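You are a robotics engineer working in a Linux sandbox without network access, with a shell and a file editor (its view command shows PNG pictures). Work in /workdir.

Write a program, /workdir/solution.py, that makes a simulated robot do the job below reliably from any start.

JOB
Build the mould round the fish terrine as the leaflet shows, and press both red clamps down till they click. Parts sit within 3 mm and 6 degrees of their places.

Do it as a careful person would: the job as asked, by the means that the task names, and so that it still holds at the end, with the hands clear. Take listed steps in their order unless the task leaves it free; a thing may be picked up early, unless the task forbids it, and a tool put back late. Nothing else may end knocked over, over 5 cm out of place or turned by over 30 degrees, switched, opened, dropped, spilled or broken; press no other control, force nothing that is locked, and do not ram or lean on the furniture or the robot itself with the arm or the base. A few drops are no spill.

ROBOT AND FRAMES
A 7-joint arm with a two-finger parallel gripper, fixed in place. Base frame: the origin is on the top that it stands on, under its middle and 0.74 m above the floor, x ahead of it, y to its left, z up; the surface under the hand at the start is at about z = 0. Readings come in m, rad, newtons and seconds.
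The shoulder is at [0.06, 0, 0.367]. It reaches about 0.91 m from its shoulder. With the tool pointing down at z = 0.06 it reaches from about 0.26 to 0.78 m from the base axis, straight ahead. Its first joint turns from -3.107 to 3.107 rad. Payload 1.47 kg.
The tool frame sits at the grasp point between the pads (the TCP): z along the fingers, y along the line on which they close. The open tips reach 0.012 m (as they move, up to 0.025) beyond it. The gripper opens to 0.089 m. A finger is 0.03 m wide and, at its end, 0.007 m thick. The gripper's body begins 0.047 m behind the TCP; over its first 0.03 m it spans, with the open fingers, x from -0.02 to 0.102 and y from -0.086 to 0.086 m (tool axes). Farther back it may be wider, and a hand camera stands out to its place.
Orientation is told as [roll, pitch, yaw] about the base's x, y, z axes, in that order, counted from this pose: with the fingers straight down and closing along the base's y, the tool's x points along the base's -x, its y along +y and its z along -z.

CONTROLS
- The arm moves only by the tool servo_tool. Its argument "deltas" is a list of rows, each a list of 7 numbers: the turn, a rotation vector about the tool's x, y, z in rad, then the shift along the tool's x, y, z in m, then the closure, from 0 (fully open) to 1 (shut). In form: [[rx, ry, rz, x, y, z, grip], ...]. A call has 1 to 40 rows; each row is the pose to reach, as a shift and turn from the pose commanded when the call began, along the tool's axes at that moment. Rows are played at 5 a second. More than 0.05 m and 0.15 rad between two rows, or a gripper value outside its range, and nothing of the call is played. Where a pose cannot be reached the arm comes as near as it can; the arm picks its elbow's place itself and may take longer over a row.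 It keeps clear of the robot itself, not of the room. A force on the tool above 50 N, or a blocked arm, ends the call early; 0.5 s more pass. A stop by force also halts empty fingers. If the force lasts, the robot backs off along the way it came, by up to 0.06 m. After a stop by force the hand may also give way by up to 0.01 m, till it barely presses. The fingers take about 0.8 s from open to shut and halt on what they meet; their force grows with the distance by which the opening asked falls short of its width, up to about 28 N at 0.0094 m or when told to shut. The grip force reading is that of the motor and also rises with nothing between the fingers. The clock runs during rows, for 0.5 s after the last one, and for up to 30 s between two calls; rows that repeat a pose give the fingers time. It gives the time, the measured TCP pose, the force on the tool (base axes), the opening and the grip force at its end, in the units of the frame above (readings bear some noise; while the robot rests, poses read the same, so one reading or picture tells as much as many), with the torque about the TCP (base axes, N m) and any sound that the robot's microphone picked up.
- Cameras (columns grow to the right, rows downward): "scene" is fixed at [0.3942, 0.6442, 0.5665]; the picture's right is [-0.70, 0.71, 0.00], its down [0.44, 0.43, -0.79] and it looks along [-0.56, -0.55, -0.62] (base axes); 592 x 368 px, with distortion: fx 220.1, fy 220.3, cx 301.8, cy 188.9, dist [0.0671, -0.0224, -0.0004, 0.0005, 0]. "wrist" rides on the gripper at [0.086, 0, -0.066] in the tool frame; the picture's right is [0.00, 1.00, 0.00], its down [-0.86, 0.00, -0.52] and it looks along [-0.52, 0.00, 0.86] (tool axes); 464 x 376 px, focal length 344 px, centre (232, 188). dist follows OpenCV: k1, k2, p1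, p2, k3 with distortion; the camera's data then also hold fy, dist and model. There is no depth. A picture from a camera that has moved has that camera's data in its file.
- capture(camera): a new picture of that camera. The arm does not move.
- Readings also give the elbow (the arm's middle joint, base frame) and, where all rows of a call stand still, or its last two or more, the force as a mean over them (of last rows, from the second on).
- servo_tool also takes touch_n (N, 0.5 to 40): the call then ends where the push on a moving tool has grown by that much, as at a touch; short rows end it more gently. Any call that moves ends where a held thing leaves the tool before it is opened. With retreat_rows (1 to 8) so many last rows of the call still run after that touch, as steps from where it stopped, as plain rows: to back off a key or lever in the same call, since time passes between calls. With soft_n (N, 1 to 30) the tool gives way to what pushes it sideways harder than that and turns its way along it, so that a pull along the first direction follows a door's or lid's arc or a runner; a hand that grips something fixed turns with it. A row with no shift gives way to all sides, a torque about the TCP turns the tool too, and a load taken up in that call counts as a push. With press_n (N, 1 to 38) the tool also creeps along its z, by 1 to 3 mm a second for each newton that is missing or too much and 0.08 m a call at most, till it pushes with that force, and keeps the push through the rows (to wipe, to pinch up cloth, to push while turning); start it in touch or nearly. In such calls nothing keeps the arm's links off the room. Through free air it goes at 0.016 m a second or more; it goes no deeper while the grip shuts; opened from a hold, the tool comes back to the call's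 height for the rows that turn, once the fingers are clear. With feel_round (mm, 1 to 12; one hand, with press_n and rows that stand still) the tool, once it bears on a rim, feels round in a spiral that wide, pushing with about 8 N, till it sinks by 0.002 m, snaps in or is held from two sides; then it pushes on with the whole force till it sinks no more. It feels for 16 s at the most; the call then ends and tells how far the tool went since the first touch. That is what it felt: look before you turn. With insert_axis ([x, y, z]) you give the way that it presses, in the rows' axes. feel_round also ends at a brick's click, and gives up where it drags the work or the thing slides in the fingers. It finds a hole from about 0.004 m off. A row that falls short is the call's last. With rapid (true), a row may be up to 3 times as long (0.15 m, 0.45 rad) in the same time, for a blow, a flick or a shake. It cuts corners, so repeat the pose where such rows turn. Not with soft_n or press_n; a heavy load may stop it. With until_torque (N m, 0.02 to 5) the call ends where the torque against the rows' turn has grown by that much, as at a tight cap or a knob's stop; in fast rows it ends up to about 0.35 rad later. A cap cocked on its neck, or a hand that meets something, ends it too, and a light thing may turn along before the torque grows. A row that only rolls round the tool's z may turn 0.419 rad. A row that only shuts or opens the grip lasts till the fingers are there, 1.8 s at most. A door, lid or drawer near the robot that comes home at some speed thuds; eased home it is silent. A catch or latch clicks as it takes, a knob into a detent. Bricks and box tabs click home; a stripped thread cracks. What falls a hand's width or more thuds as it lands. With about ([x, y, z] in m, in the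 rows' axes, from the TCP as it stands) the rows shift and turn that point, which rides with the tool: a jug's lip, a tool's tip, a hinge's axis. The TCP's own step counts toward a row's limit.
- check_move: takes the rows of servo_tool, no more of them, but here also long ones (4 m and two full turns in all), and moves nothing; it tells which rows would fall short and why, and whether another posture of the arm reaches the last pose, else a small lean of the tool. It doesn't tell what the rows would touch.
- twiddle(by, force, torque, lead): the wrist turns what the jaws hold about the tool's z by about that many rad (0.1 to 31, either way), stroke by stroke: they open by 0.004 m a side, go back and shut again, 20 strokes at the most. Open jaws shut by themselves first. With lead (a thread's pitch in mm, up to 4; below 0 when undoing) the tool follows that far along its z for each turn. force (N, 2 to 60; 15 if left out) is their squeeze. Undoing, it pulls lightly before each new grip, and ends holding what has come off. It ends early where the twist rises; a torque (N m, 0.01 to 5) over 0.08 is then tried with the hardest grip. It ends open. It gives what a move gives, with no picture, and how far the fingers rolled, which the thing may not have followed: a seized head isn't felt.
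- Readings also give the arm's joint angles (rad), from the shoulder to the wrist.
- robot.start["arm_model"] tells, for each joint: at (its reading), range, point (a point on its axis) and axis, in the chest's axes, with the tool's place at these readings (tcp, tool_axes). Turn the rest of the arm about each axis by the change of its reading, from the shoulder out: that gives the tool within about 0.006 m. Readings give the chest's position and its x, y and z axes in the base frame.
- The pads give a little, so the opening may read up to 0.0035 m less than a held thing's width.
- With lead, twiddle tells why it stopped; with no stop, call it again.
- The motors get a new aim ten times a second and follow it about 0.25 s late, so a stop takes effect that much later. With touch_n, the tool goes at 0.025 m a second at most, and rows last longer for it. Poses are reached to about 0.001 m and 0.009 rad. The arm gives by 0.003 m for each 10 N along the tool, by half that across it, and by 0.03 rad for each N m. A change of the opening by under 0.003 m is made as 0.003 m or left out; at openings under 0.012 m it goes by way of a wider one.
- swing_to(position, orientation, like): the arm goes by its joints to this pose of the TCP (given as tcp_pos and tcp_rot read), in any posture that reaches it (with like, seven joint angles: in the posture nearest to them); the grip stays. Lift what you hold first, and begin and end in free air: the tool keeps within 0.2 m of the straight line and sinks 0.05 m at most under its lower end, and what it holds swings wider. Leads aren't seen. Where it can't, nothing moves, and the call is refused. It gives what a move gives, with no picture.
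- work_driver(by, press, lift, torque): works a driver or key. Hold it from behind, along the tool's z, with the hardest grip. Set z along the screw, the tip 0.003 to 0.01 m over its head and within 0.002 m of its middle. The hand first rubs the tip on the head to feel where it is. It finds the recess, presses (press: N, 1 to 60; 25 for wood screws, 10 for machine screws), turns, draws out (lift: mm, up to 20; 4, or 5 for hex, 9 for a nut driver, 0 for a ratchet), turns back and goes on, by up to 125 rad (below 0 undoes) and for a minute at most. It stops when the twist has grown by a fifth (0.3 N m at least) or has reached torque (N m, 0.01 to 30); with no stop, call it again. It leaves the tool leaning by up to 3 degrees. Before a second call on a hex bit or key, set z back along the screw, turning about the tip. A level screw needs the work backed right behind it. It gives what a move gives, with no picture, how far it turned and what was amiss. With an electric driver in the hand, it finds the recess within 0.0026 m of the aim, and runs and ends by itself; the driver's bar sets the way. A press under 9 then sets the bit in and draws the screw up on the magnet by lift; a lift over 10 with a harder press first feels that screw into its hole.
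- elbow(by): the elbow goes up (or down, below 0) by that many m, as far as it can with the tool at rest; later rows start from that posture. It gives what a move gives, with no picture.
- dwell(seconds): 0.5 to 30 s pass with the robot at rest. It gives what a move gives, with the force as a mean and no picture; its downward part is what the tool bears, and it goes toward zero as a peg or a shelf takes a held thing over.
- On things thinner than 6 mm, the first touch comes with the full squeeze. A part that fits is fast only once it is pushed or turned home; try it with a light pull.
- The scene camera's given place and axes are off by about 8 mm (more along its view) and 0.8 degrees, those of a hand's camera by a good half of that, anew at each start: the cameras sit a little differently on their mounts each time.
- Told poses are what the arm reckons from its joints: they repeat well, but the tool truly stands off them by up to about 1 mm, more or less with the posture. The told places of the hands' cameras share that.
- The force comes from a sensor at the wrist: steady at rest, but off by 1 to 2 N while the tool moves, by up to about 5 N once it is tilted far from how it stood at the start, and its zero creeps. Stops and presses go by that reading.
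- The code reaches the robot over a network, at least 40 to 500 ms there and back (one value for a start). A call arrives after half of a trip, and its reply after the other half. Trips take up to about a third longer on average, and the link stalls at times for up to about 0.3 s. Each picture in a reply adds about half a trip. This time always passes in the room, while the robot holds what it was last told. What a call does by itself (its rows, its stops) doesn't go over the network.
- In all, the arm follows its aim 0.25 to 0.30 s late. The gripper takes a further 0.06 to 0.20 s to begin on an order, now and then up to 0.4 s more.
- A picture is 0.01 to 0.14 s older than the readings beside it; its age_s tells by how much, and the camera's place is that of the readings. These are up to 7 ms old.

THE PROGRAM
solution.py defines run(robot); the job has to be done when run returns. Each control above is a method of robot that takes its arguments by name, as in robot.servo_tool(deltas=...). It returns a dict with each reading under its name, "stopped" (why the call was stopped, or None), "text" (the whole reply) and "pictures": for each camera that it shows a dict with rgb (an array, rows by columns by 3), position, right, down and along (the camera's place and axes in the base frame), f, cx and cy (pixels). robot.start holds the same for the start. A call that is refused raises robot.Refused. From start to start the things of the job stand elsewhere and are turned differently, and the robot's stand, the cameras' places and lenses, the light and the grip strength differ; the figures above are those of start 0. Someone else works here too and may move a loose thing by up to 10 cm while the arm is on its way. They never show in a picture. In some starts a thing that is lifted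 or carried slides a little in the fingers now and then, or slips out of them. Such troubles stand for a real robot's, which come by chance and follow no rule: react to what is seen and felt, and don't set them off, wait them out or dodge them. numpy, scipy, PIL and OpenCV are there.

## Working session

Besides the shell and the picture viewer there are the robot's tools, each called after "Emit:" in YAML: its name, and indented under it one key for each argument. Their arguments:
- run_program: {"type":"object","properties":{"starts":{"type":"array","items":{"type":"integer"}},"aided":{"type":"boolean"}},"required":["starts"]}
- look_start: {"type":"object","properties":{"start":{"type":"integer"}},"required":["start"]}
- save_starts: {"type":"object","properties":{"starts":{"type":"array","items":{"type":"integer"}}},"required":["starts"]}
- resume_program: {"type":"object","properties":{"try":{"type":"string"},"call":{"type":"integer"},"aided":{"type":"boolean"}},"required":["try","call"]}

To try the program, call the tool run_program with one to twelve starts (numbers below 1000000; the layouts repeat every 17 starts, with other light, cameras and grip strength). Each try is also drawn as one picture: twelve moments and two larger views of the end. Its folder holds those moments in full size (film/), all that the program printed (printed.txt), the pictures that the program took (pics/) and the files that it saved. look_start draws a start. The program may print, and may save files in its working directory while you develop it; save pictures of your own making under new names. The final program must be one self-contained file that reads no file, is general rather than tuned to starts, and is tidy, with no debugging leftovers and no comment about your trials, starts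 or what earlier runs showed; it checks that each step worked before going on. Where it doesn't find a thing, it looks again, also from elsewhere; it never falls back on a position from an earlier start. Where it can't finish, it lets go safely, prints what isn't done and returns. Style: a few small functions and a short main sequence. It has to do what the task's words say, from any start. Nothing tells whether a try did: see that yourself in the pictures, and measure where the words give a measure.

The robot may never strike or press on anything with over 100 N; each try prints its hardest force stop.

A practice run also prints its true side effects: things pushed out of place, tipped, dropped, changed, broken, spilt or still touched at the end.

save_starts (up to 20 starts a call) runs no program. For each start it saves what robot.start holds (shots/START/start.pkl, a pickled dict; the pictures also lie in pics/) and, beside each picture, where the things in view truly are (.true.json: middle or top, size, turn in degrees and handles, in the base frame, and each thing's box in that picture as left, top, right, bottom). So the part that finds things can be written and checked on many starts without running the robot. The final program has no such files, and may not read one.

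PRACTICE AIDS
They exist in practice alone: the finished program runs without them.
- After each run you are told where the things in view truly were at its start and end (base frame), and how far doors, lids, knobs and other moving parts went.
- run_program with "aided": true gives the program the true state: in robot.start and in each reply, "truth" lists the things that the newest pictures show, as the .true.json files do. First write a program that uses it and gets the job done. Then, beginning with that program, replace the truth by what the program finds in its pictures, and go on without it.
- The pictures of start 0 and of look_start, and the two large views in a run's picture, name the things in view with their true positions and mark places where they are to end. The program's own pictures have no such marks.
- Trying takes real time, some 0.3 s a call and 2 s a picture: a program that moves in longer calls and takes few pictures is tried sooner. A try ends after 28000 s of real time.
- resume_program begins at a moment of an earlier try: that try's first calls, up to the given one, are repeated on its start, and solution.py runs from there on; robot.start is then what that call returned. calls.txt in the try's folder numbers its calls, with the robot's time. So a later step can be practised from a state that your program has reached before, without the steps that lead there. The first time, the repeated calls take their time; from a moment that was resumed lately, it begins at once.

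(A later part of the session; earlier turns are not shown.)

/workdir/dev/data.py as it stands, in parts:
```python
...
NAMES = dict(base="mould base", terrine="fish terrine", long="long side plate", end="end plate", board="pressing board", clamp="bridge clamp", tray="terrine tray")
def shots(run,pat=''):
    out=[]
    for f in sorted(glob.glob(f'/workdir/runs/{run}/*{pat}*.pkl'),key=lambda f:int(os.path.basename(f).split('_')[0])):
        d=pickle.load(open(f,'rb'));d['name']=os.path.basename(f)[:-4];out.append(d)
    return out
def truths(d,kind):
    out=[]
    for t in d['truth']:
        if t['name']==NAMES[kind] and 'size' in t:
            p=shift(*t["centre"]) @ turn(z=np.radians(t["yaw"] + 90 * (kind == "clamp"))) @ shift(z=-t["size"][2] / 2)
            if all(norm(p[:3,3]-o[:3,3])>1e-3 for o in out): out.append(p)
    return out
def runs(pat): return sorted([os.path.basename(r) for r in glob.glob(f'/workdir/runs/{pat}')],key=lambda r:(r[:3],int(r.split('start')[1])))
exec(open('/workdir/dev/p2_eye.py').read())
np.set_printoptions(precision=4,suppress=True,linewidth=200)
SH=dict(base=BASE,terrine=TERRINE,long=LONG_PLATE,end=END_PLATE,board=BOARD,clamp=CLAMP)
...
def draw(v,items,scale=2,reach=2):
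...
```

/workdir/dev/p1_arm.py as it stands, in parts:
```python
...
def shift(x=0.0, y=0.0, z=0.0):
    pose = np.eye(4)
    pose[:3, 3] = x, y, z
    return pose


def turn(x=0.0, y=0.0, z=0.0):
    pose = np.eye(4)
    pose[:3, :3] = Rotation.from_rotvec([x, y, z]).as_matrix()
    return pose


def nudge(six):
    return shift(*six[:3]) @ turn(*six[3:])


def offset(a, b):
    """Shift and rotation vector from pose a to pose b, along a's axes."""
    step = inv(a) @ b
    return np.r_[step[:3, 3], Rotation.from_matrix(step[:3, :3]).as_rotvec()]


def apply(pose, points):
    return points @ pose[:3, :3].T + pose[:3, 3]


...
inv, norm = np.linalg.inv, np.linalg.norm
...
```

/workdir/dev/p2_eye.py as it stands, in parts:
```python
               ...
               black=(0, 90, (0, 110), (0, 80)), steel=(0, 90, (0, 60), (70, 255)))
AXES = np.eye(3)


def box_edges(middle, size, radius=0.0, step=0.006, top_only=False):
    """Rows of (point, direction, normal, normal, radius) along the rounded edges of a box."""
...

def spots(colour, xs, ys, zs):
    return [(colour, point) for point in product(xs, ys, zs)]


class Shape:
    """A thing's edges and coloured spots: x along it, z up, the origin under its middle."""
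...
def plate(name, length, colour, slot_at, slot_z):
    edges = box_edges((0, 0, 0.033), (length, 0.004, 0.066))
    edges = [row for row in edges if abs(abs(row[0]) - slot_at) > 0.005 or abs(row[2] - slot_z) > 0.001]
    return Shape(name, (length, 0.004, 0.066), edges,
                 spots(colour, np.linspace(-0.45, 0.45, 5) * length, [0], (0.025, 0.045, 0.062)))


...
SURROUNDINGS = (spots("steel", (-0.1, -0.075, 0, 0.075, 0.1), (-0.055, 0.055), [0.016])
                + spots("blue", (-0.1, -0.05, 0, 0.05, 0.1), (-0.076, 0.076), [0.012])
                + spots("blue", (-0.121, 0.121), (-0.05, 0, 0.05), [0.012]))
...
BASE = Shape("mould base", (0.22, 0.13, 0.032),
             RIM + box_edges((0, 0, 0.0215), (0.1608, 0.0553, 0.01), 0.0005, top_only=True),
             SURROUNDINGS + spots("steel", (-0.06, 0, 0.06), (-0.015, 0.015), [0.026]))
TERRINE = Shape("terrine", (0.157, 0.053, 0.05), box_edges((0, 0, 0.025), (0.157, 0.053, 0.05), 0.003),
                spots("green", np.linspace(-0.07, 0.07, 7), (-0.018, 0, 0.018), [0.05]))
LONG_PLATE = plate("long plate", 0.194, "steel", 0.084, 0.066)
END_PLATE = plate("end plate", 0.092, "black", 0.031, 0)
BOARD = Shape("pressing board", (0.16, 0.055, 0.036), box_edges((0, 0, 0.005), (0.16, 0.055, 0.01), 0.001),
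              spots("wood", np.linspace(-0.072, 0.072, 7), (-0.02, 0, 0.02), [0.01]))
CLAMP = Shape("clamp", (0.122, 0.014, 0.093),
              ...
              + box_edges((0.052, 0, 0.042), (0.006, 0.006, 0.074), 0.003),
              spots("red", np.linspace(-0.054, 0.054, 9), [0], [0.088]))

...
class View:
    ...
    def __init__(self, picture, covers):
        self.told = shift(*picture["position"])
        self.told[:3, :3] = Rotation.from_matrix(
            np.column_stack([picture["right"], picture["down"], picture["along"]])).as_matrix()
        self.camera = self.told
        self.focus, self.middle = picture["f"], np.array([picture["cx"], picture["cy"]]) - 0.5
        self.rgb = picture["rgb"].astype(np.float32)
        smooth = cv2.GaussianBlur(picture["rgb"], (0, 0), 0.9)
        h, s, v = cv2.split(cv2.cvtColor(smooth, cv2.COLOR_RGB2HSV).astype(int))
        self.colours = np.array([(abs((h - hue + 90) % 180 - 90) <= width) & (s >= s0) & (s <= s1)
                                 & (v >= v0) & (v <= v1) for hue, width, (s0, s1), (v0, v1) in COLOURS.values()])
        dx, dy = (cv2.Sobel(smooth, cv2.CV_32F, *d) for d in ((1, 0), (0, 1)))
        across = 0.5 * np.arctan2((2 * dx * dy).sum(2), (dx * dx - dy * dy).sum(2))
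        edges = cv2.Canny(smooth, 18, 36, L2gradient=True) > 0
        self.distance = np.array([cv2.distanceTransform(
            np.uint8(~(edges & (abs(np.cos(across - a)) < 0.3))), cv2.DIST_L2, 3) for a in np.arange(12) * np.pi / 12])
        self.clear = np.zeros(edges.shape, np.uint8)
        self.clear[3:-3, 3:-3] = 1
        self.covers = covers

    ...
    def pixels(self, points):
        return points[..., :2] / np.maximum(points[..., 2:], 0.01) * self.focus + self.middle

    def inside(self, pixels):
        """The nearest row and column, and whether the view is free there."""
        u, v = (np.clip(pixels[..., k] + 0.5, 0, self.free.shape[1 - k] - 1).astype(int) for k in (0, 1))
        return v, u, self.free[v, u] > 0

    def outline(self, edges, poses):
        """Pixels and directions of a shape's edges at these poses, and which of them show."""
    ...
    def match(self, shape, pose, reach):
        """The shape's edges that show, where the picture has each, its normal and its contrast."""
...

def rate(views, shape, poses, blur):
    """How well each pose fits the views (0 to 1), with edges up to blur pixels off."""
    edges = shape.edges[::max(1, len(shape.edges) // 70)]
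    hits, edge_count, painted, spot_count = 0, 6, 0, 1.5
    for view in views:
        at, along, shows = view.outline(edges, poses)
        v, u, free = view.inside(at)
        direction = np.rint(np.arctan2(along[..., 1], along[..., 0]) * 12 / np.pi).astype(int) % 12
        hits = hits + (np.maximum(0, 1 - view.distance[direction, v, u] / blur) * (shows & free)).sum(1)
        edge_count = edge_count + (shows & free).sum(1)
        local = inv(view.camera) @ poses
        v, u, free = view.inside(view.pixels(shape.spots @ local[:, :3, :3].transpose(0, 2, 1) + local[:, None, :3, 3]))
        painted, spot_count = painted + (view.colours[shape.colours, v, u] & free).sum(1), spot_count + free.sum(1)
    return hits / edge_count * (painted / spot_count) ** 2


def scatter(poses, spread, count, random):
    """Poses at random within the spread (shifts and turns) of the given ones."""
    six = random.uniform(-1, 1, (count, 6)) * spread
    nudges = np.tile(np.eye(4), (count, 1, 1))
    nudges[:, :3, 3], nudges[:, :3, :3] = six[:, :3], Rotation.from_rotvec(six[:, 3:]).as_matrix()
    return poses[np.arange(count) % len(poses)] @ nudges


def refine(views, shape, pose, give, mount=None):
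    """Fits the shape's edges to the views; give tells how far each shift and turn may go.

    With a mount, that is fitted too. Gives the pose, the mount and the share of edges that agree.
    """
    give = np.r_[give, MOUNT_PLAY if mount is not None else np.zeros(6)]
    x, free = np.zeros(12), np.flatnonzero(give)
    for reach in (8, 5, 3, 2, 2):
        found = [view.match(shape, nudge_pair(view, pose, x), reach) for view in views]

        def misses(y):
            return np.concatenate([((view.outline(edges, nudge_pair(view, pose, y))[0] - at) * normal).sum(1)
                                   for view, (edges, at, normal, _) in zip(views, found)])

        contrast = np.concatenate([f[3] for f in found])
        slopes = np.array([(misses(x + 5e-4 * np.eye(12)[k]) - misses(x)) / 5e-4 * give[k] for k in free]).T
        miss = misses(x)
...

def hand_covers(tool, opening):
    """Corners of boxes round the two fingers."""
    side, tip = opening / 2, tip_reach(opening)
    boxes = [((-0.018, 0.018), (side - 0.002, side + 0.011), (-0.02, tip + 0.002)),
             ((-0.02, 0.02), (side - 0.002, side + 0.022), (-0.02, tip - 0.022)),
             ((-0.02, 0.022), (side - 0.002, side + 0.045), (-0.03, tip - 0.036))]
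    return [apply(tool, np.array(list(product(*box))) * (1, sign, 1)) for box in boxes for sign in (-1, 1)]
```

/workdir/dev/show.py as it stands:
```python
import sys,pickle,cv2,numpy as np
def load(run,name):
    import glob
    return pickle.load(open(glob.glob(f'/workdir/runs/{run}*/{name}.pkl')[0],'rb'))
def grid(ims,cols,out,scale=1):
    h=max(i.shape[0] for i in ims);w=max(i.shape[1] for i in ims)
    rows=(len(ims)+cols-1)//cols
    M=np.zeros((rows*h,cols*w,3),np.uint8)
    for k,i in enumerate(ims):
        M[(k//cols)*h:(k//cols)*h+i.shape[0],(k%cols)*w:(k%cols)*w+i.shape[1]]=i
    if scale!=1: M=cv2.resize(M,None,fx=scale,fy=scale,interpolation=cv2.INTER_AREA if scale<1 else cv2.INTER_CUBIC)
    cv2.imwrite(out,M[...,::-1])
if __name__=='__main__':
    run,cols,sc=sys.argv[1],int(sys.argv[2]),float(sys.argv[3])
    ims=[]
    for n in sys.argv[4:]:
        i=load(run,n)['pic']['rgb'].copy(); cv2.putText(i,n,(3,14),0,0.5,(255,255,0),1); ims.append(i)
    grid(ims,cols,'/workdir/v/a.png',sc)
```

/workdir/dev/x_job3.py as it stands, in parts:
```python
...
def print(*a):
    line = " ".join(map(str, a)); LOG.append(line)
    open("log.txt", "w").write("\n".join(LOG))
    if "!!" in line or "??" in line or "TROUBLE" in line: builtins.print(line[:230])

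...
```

View /workdir/v/a.png

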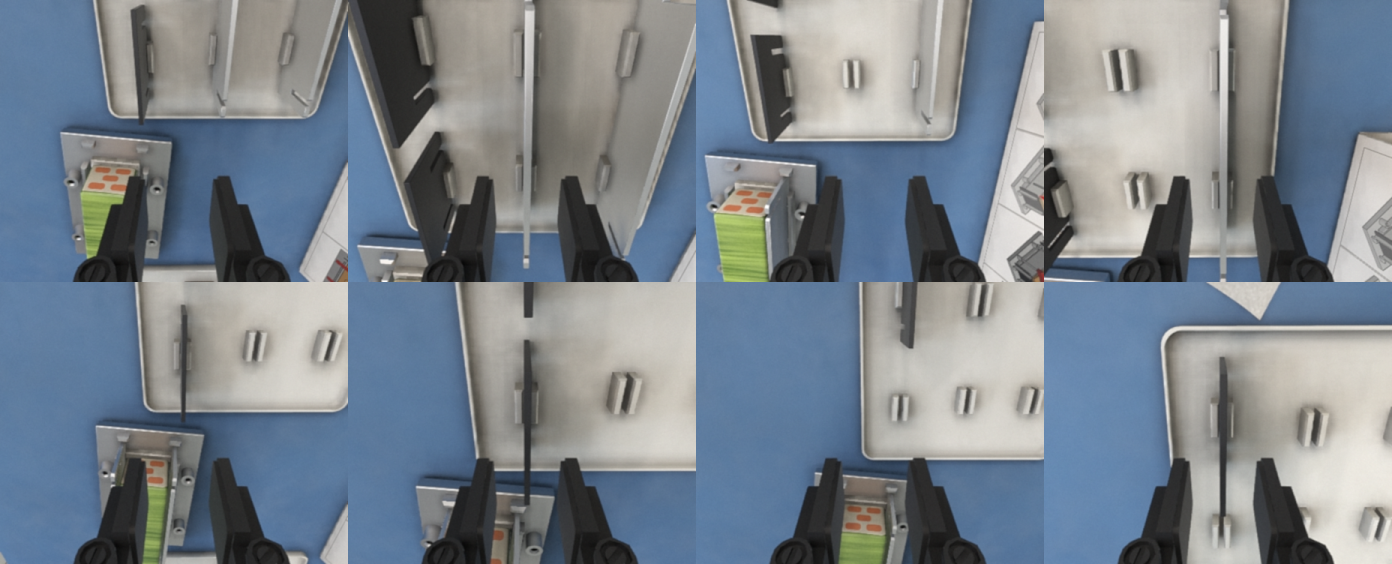

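```bash
cd /workdir/dev; python - <<'E'
s=open('p2_eye.py').read()
a=s.index('def rate(');b=s.index('def hand_covers')
new='''def rate(views, shape, poses, blur):
    """How well each pose fits the views (0 to 1), with edges up to blur metres off."""
    edges = shape.edges[np.linspace(0, len(shape.edges) - 1, 60).astype(int)]
    hits, edge_count, painted, spot_count = 0, 6, 0, 1.5
    for view in views:
        local = inv(view.camera) @ poses
        at, along, shows = view.outline(edges, poses)
        v, u, free = view.inside(at)
        direction = np.rint(np.arctan2(along[..., 1], along[..., 0]) * 12 / np.pi).astype(int) % 12
        reach = 1.5 + blur * view.focus / np.maximum(local[:, 2, 3:], 0.1)
        hits = hits + (np.maximum(0, 1 - view.distance[direction, v, u] / reach) * (shows & free)).sum(1)
        edge_count = edge_count + (shows & free).sum(1)
        v, u, free = view.inside(view.pixels(apply(local, shape.spots)))
        painted, spot_count = painted + (view.colours[shape.colours, v, u] & free).sum(1), spot_count + free.sum(1)
    return hits / edge_count * (painted / spot_count) ** 2


def scatter(poses, spread, count):
    """Poses at random within the spread (three shifts, three turns) of the given ones."""
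    six = RANDOM.uniform(-1, 1, (count, 6)) * spread
    nudges = np.tile(np.eye(4), (count, 1, 1))
    nudges[:, :3, 3], nudges[:, :3, :3] = six[:, :3], Rotation.from_rotvec(six[:, 3:]).as_matrix()
    return poses[np.arange(count) % len(poses)] @ nudges


def guesses(views, shape, middle, radius):
    """Upright poses round a point, wherever the pictures have the shape's colour."""
    steps = np.arange(-radius, radius, 0.008)
    places = np.array([(x, y, 0) for x in steps for y in steps if np.hypot(x, y) < radius]) + middle
    painted, seen = 0, 0
    for view in views:
        v, u, free = view.inside(view.pixels(apply(inv(view.camera), places + shape.spots[0])))
        painted, seen = painted + (view.colours[shape.colours[0], v, u] & free), seen + free
    turns = np.array([turn(z=a) for a in np.arange(18) * np.pi / 18])
    return np.array([shift(*place) @ turns for place in places[painted > 0.6 * seen]]).reshape(-1, 4, 4)


def search(views, shape, poses, spread):
    """Narrows many poses down to the one that fits the views best; also gives its rating."""
    for scale, keep in ((1, 200), (0.6, 50), (0.35, 15), (0.2, 5), (0.1, 1)):
        ratings = np.concatenate([rate(views, shape, poses[k:k + 2000], 0.008 * scale)
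                                  for k in range(0, len(poses), 2000)])
        order = np.argsort(-ratings)
        cells = np.unique(np.rint(poses[order, :3, 3] / (0.008 * scale)), axis=0, return_index=True)[1]
        best = poses[order[np.sort(cells)[:keep]]]
        poses = np.concatenate([best, scatter(best, np.multiply(spread, scale), 500 + 10 * keep)])
    return best[0], ratings.max()


def refine(views, shape, pose, give, play=(0,) * 6):
    """Fits the shape's edges to the views, as far as give lets its pose and play the camera's mount.

    Gives the pose, the change of the mount and the share of the edges that agree.
    """
    give = np.r_[give, play]
    x, free = np.zeros(12), np.flatnonzero(give)

    def seen_as(view, y):
        return view.camera @ inv(view.camera @ nudge(y[6:])) @ pose @ nudge(y[:6])

    def misses(y, found):
        return np.concatenate([((view.outline(edges, seen_as(view, y))[0] - at) * normal).sum(1)
                               for view, (edges, at, normal, _) in zip(views, found)])

    for reach in (6, 4, 3, 2, 2):
        found = [view.match(shape, seen_as(view, x), reach) for view in views]
        contrast, miss = np.concatenate([f[3] for f in found]), misses(x, found)
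        slopes = np.array([(misses(x + 5e-4 * np.eye(12)[k], found) - miss) / 5e-4 * give[k] for k in free]).T
        for _ in range(4):
            weight = (contrast > 8) * np.minimum(1, contrast / 40) / (1 + (4 * miss / reach) ** 2) / 2
            step = -np.linalg.solve(slopes.T * weight @ slopes + np.eye(len(free)),
                                    slopes.T @ (weight * miss) + x[free] / give[free])
            x[free] += step * give[free]
            miss = miss + slopes @ step
    agree = ((abs(miss) < 1.2) & (contrast > 8)).sum() / (len(miss) + 5)
    return pose @ nudge(x[:6]), nudge(x[6:]), agree


'''
s=s[:a]+new+s[b:]
s=s.replace('AXES = np.eye(3)\n','AXES = np.eye(3)\nRANDOM = np.random.default_rng(0)\n')
s=s.replace('''SURROUNDINGS + spots("steel", (-0.06, 0, 0.06), (-0.015, 0.015), [0.026]))''','''spots("steel", (0, -0.06, 0.06), (0, -0.015, 0.015), [0.026]) + SURROUNDINGS)''')
s=s.replace('''spots("green", np.linspace(-0.07, 0.07, 7), (-0.018, 0, 0.018), [0.05])''','''spots("green", spaced(0.07, 3), spaced(0.018), [0.05])''')
s=s.replace('''spots("wood", np.linspace(-0.072, 0.072, 7), (-0.02, 0, 0.02), [0.01])''','''spots("wood", spaced(0.072, 3), spaced(0.02), [0.01])''')
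s=s.replace('''spots("red", np.linspace(-0.054, 0.054, 9), [0], [0.088])''','''spots("red", spaced(0.054, 4), [0], [0.088])''')
s=s.replace('''spots(colour, np.linspace(-0.45, 0.45, 5) * length, [0], (0.025, 0.045, 0.062))''','''spots(colour, spaced(0.42 * length, 2), [0], (0.045, 0.025, 0.062))''')
s=s.replace('''def spots(''','''def spaced(half, count=1):
    """Even steps from -half to half, the middle one first."""
    return sorted(np.linspace(-half, half, 2 * count + 1), key=abs)


def spots(''')
open('p2_eye.py','w').write(s)
s=open('p1_arm.py').read()
s=s.replace("    return points @ pose[:3, :3].T + pose[:3, 3]","    return points @ np.swapaxes(pose[..., :3, :3], -1, -2) + pose[..., None, :3, 3]")
open('p1_arm.py','w').write(s)
E
cat > t3.py <<'E'
from data import *
import time
from multiprocessing import Pool
M=pickle.load(open('mounts.pkl','rb'))
def err(T,P):
    o=offset(T,P)
    if abs(o[5])>1.6:o=offset(T,P@turn(z=np.pi))
    return o
def one(r):
    m,B=M[r];out=[r]
    ds=shots(r,'scan');vs=[view(d) for d in ds];t=time.time()
    g=guesses(vs,BASE,np.r_[ds[0]['tool'][:2,3],0],0.55)
    P,sc=search(vs,BASE,g,(.006,.006,0,0,0,.1))
    out.append(f'base {len(g)} {sc:.2f} {norm(err(B,P)[:2])*1e3:.1f} {time.time()-t:.0f}s')
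    ds=shots(r,'round');vs=[view(d,m) for d in ds]
    for kind in ('terrine','long','end','board','clamp'):
        Ts=[]
        for d in ds+shots(r,'scan'):
            for T in truths(d,kind):
                if all(norm(T[:3,3]-o[:3,3])>.02 for o in Ts):Ts.append(T)
        g=guesses(vs,SH[kind],np.r_[B[:2,3],0.004],0.45);s=kind
        for k in range(3 if len(Ts)>1 else 2):
            if not len(g):break
            P,sc=search(vs,SH[kind],g,(.006,.006,0,0,0,.1))
            e=min(norm(err(T,P)[:2]) for T in Ts) if Ts else 9
            s+=f' {sc:.2f}/{e*1e3:.0f}'
            g=g[norm((inv(P)@g)[:,:2,3]/(SH[kind].size[:2]/2+0.025),np.inf,axis=1)>1]
        out.append(s)
    return ' | '.join(out)+f' {time.time()-t:.0f}s'
with Pool(4) as p:
    for o in p.imap(one,list(M)):print(o)
E
nproc; OMP_NUM_THREADS=1 python t3.py
```

```text
2
015_start3 | base 101322 0.47 6.9 17s | terrine 0.59/2 0.00/430 | long 0.64/4 0.57/2 0.53/381 | end 0.37/369 0.26/2 0.25/457 | board 0.67/1 0.07/85 | clamp 0.44/5 0.43/7 0.02/93 58s
015_start6 | base 91242 0.34 7.0 14s | terrine 0.60/2 0.01/553 | long 0.69/399 0.60/1 0.56/1 | end 0.50/2 0.35/473 0.33/446 | board 0.69/2 0.16/70 | clamp 0.47/5 0.44/2 0.04/282 63s
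015_start11 | base 92952 0.44 5.0 16s | terrine 0.62/1 0.06/695 | long 0.68/1 0.58/0 0.52/453 | end 0.40/1 0.37/430 0.30/443 | board 0.69/1 0.08/87 | clamp 0.42/3 0.41/6 0.02/311 57s
016_start0 | base 100332 0.39 10.9 15s | terrine 0.61/5 0.00/503 | long 0.61/1 0.58/3 0.49/451 | end 0.35/359 0.31/377 0.32/321 | board 0.69/3 0.07/82 | clamp 0.50/2 0.44/2 0.04/245 61s
016_start1 | base 94536 0.45 9.2 15s | terrine 0.72/3 0.00/497 | long 0.54/322 0.55/2 0.47/1 | end 0.49/2 0.49/527 0.41/450 | board 0.69/0 0.12/282 | clamp 0.46/4 0.44/4 0.04/170 50s
016_start2 | base 88254 0.48 5.2 14s | terrine 0.62/0 0.00/536 | long 0.55/384 0.53/15 0.50/1 | end 0.32/430 0.32/607 0.26/305 | board 0.65/1 0.10/75 | clamp 0.42/2 0.42/4 0.02/259 48s
016_start4 | base 118836 0.50 5.3 19s | terrine 0.60/2 | long 0.58/3 0.57/18 0.57/441 | end 0.30/363 0.28/605 0.22/466 | board 0.72/1 0.05/94 | clamp 0.43/5 0.41/4 0.02/172 49s
016_start5 | base 88560 0.40 6.4 15s | terrine 0.60/3 0.00/468 | long 0.61/1 0.60/357 0.55/2 | end 0.33/386 0.31/384 0.33/343 | board 0.71/0 0.07/83 | clamp 0.48/3 0.45/3 0.03/184 49s
016_start7 | base 83898 0.56 2.8 12s | terrine 0.51/1 0.10/634 | long 0.64/446 0.53/1 0.53/1 | end 0.45/3 0.33/4 0.33/477 | board 0.69/1 0.12/78 | clamp 0.42/2 0.41/4 0.02/203 43s
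016_start9 | base 93672 0.43 10.9 11s | terrine 0.68/1 | long 0.60/333 0.56/1 0.52/1 | end 0.35/413 0.29/449 0.25/345 | board 0.73/2 0.07/276 | clamp 0.44/3 0.43/3 0.03/189 38s
016_start10 | base 91710 0.50 5.4 12s | terrine 0.62/1 | long 0.67/377 0.60/1 0.57/0 | end 0.41/437 0.27/369 0.27/540 | board 0.68/2 0.08/86 | clamp 0.43/4 0.41/3 0.03/236 41s
016_start12 | base 94662 0.42 10.6 14s | terrine 0.64/0 | long 0.53/512 0.57/1 0.54/1 | end 0.28/341 0.24/590 0.23/559 | board 0.70/0 0.03/90 | clamp 0.45/3 0.42/3 0.04/450 37s
016_start13 | base 90666 0.44 1.6 9s | terrine 0.56/2 0.00/470 | long 0.53/1 0.54/394 0.51/2 | end 0.35/410 0.31/421 0.29/541 | board 0.70/0 0.05/89 | clamp 0.40/6 0.36/3 0.02/154 31s
016_start14 | base 67788 0.46 3.7 6s | terrine 0.55/3 0.11/629 | long 0.65/445 0.51/359 0.48/3 | end 0.49/2 0.46/445 0.32/22 | board 0.70/2 0.09/78 | clamp 0.40/5 0.36/5 0.02/288 27s
016_start15 | base 111348 0.52 2.7 10s | terrine 0.53/1 0.01/499 | long 0.60/1 0.52/1 0.48/347 | end 0.48/1 0.38/450 0.39/420 | board 0.71/0 0.06/85 | clamp 0.40/6 0.36/6 0.01/325 32s
```

```bash
cd /workdir/dev; python - <<'E'
from data import *
M=pickle.load(open('mounts.pkl','rb'))
ims=[]
for r in ('016_start0','016_start2','016_start4','016_start9','016_start12','016_start13'):
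    m,B=M[r]
    best=max(shots(r,'round'),key=lambda d:len(truths(d,'end'))+len(truths(d,'long')))
    v=view(best,m)
    Ts=truths(best,'end')
    c=v.pixels(apply(inv(v.camera),np.array([T[:3,3] for T in Ts+truths(best,'long')]))).mean(0).astype(int)
    im=draw(v,[(END_PLATE,T) for T in Ts][:1],3)
    x,y=np.clip(c[0]-110,0,464-220),np.clip(c[1]-90,0,376-180)
    ims.append(im[3*y:3*(y+180),3*x:3*(x+220)])
    hsv=cv2.cvtColor(best['pic']['rgb'],cv2.COLOR_RGB2HSV)
    for T in Ts:
        vv,u,f=v.inside(v.pixels(apply(inv(v.camera)@T,END_PLATE.spots)));print(r,hsv[vv,u][:6].tolist(),rate([v],END_PLATE,T[None],0.001))
grid(ims,3,'../v/a.png',0.75)
E
```

```text
016_start0 [[26, 9, 191], [26, 9, 191], [26, 9, 191], [26, 9, 191], [26, 9, 191], [26, 9, 191]] [0.]
016_start0 [[25, 20, 170], [28, 21, 169], [26, 20, 182], [21, 26, 167], [20, 24, 161], [26, 23, 166]] [0.]
016_start2 [[120, 7, 74], [90, 7, 72], [23, 12, 83], [120, 7, 75], [90, 4, 69], [15, 7, 72]] [0.1759]
016_start2 [[135, 7, 71], [120, 4, 63], [15, 7, 70], [0, 0, 68], [30, 4, 62], [15, 7, 70]] [0.3711]
016_start4 [[110, 14, 165], [111, 12, 150], [101, 12, 176], [107, 12, 152], [98, 13, 152], [103, 13, 171]] [0.]
016_start4 [[111, 39, 105], [109, 35, 102], [108, 39, 85], [109, 34, 104], [105, 36, 100], [110, 36, 85]] [0.0057]
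016_start9 [[107, 34, 105], [105, 27, 93], [111, 22, 80], [106, 38, 101], [100, 28, 82], [107, 23, 76]] [0.0283]
016_start9 [[107, 25, 92], [105, 25, 83], [105, 23, 87], [97, 26, 89], [105, 37, 83], [110, 25, 92]] [0.]
016_start12 [[130, 4, 203], [130, 4, 203], [130, 4, 203], [130, 4, 203], [130, 4, 203], [130, 4, 203]] [0.]
016_start12 [[130, 4, 203], [70, 4, 202], [130, 4, 203], [105, 5, 201], [0, 1, 203], [96, 6, 203]] [0.]
016_start13 [[23, 14, 150], [20, 11, 141], [17, 11, 160], [21, 12, 147], [30, 8, 92], [15, 10, 156]] [0.]
016_start13 [[110, 9, 82], [110, 10, 78], [90, 3, 73], [110, 9, 81], [120, 6, 79], [135, 7, 71]] [0.1081]
```

View /workdir/v/a.png

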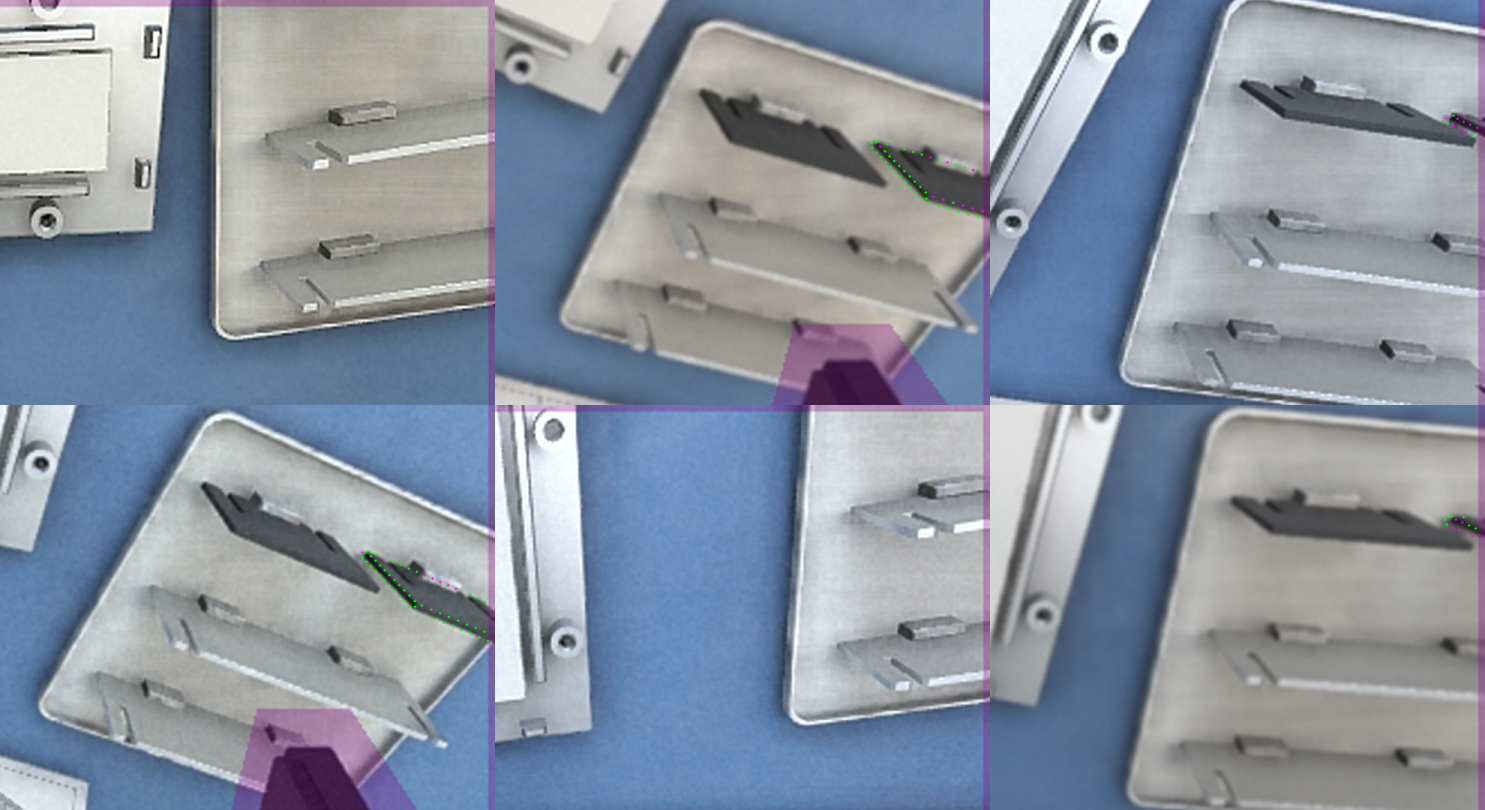

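```bash
cd /workdir/dev; cat > t4.py <<'E'
from data import *
M=pickle.load(open('mounts.pkl','rb'))
NAMES['drainer']='plate drainer'
def rim(name,lx,ly,h,rad=0.0015):
    e=[r for r in box_edges((0,0,h/2),(lx,ly,h),rad,0.008,True) if abs(r[0])<lx/2-0.018 or abs(r[1])<ly/2-0.018]
    return Shape(name,(lx,ly,h),e,spots('steel',[0],[0],[0.004]))
ims=[]
for kind,ly in (('tray',0.27),('drainer',0.23)):
  for h in (0.008,0.012,0.016,0.018,0.02):
    out=[]
    for r in list(M)[::3]:
        m,B=M[r];ds=shots(r,'scan')+shots(r,'round')+shots(r,'cal');vs=[view(d,m) for d in ds]
        T=[t for d in ds for t in truths(d,kind)][0]
        S=rim(kind,0.25,ly,h);P,_,ag=refine(vs,S,T,(.01,.01,0,0,0,.05));out.append([ag,*offset(T,P)[:2]])
    print(kind,h,np.array(out)[:,0], abs(np.array(out)[:,1:]).max())
E
python t4.py; python - <<'E'
import sys; sys.path.insert(0,'/workdir/dev')
from data import *
M=pickle.load(open('/workdir/dev/mounts.pkl','rb'))
ims=[]
for r,n in (('016_start0','long_low'),('016_start4','long_low'),('016_start4','end_low'),('016_start12','long_after')):
    m,B=M[r];d=shots(r,n)[0 if 'after' not in n else 1];v=view(d,m)
    ims.append(cv2.resize(d['pic']['rgb'],None,fx=1.6,fy=1.6,interpolation=cv2.INTER_CUBIC))
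grid(ims,2,'/workdir/v/a.png',1)
E
```

```text
tray 0.008 [0.7445 0.7109 0.5881 0.7154 0.7143] 0.005052363918435138
tray 0.012 [0.8947 0.8884 0.7663 0.8951 0.8389] 0.001035685248948065
tray 0.016 [0.6522 0.8889 0.683  0.749  0.7332] 0.005184120939704939
tray 0.018 [0.6364 0.6682 0.5324 0.6782 0.5692] 0.007359909286062616
tray 0.02 [0.625  0.544  0.4273 0.6744 0.5383] 0.009644337251946342
drainer 0.008 [0.8276 0.8981 0.8733 0.7639 0.8235] 0.004155530140327657
drainer 0.012 [0.8382 0.8738 0.9408 0.8345 0.9244] 0.0032024321082930185
drainer 0.016 [0.7919 0.761  0.8831 0.6138 0.9123] 0.007720441800477984
drainer 0.018 [0.7586 0.7255 0.7338 0.7343 0.7861] 0.009777604877270418
drainer 0.02 [0.5376 0.5951 0.6883 0.6929 0.4943] 0.011954186314832527Traceback (most recent call last):
  File "<stdin>", line 6, in <module>
IndexError: list index out of range
```

View /workdir/v/a.png

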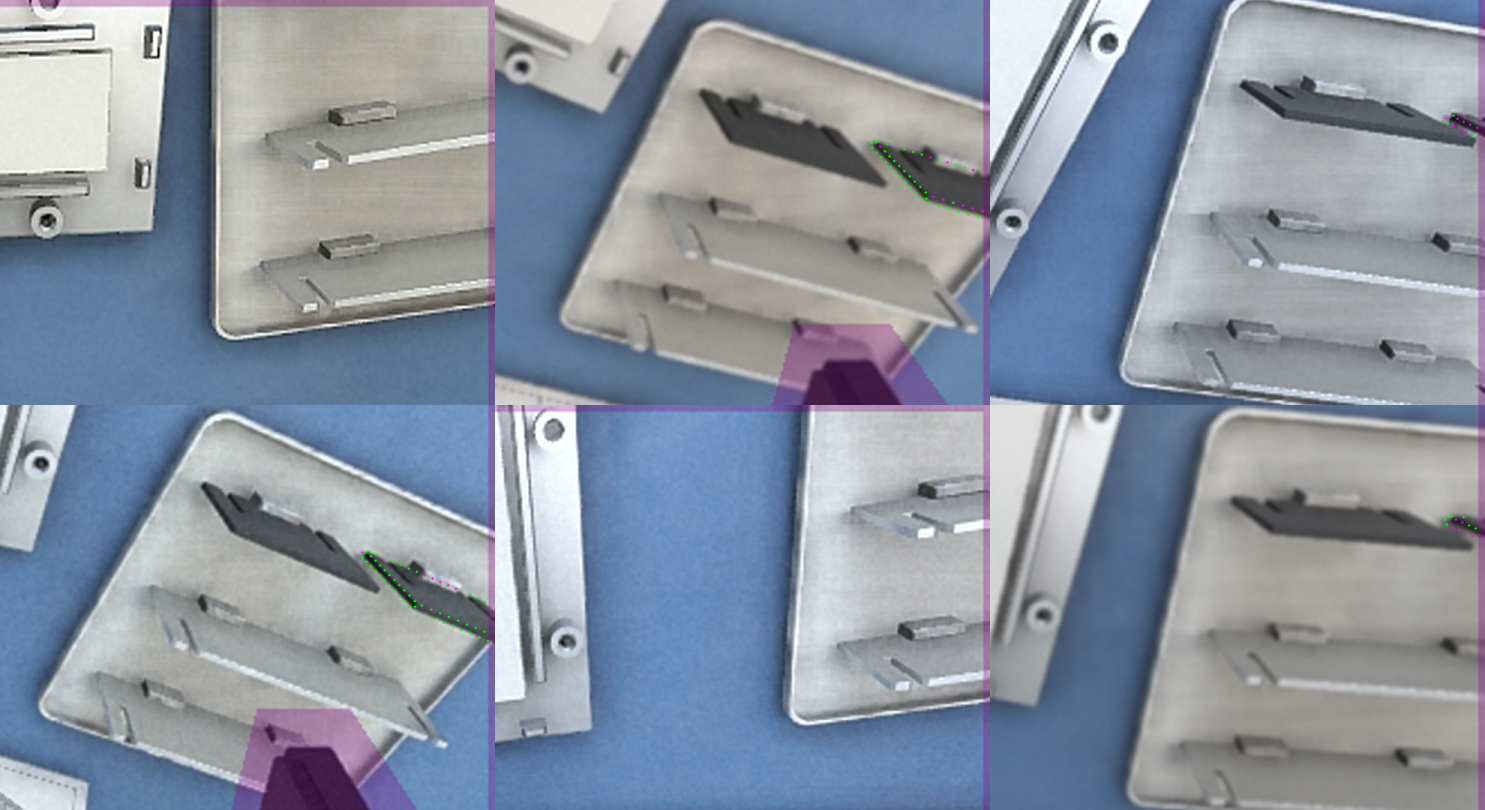

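```bash
cd /workdir/dev; python - <<'E'
from data import *
M=pickle.load(open('mounts.pkl','rb'))
ims=[]
for kind,L in (('long',0.194),('end',0.092)):
  c=[]
  for r in ('016_start0','016_start4','016_start12','016_start9','016_start10'):
    m,B=M[r]
    for d in shots(r):
        if any(k in d['name'] for k in ('lifted','over','near','after')):continue
        for T in truths(d,kind):
            if T[2,3]>0.006: continue
            cam=inv(T)@view(d,m).camera if False else None
            pos=(inv(T)@np.r_[d['pic']['position'],1])[:3]
            loc=(np.column_stack([d['pic']['right'],d['pic']['down'],d['pic']['along']]).T@(apply(T,np.array([[L/2,0,0.066],[L/2-.03,0,0],[-L/2,0,.066]]))-d['pic']['position']).T).T
            px=loc[:,:2]/loc[:,2:]*344
            if (abs(px[:2])<(220,150)).all(): c.append((abs(pos[1])/norm(pos)**2,r,d,T))
  c.sort(key=lambda x:-x[0])
  for s,r,d,T in c[:3]:
    v=view(d,M[r][0]);P,_,ag=refine([v],SH[kind],T,(.002,.002,0,0,0,.02))
    side=np.sign((inv(P)@v.camera)[1,3])*0.002
    xs,zs=np.meshgrid(np.arange(L/2-.04,L/2+.005,1e-4),np.arange(.07,-.005,-1e-4))
    px=v.pixels(apply(inv(v.camera)@P,np.stack([xs,xs*0+side,zs],-1).reshape(-1,3))).reshape(*xs.shape,2)
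    im=cv2.remap(v.rgb,px.astype(np.float32),None,cv2.INTER_CUBIC); im=((im-im.min())/(im.max()-im.min())*255).astype(np.uint8).copy()
    for k in range(0,450,50): cv2.line(im,(k,0),(k,12),(255,0,0)); cv2.putText(im,f'{(L/2-.04)*1e3+k/10:.0f}',(k,24),0,.4,(255,0,0))
    for k in range(0,750,100): cv2.line(im,(0,k),(12,k),(255,0,0)); cv2.putText(im,f'{70-k/10:.0f}',(12,k+4),0,.4,(255,0,0))
    ims.append(im);print(kind,r,d['name'],s,ag)
grid(ims,6,'../v/a.png',0.6)
E
```

```text
long 016_start10 01_scan 0.9598273403609742 0.3684210526315789
long 016_start10 01_scan 0.952427449995908 0.9230769230769231
long 016_start9 01_scan 0.9316033842410449 0.6805555555555556
end 016_start4 23_stopw 1.8446461038889717 0.7954545454545454
end 016_start0 21_long_low 1.8395300999795803 0.8367346938775511
end 016_start4 21_long_low 1.8391701416405022 0.7727272727272727
```

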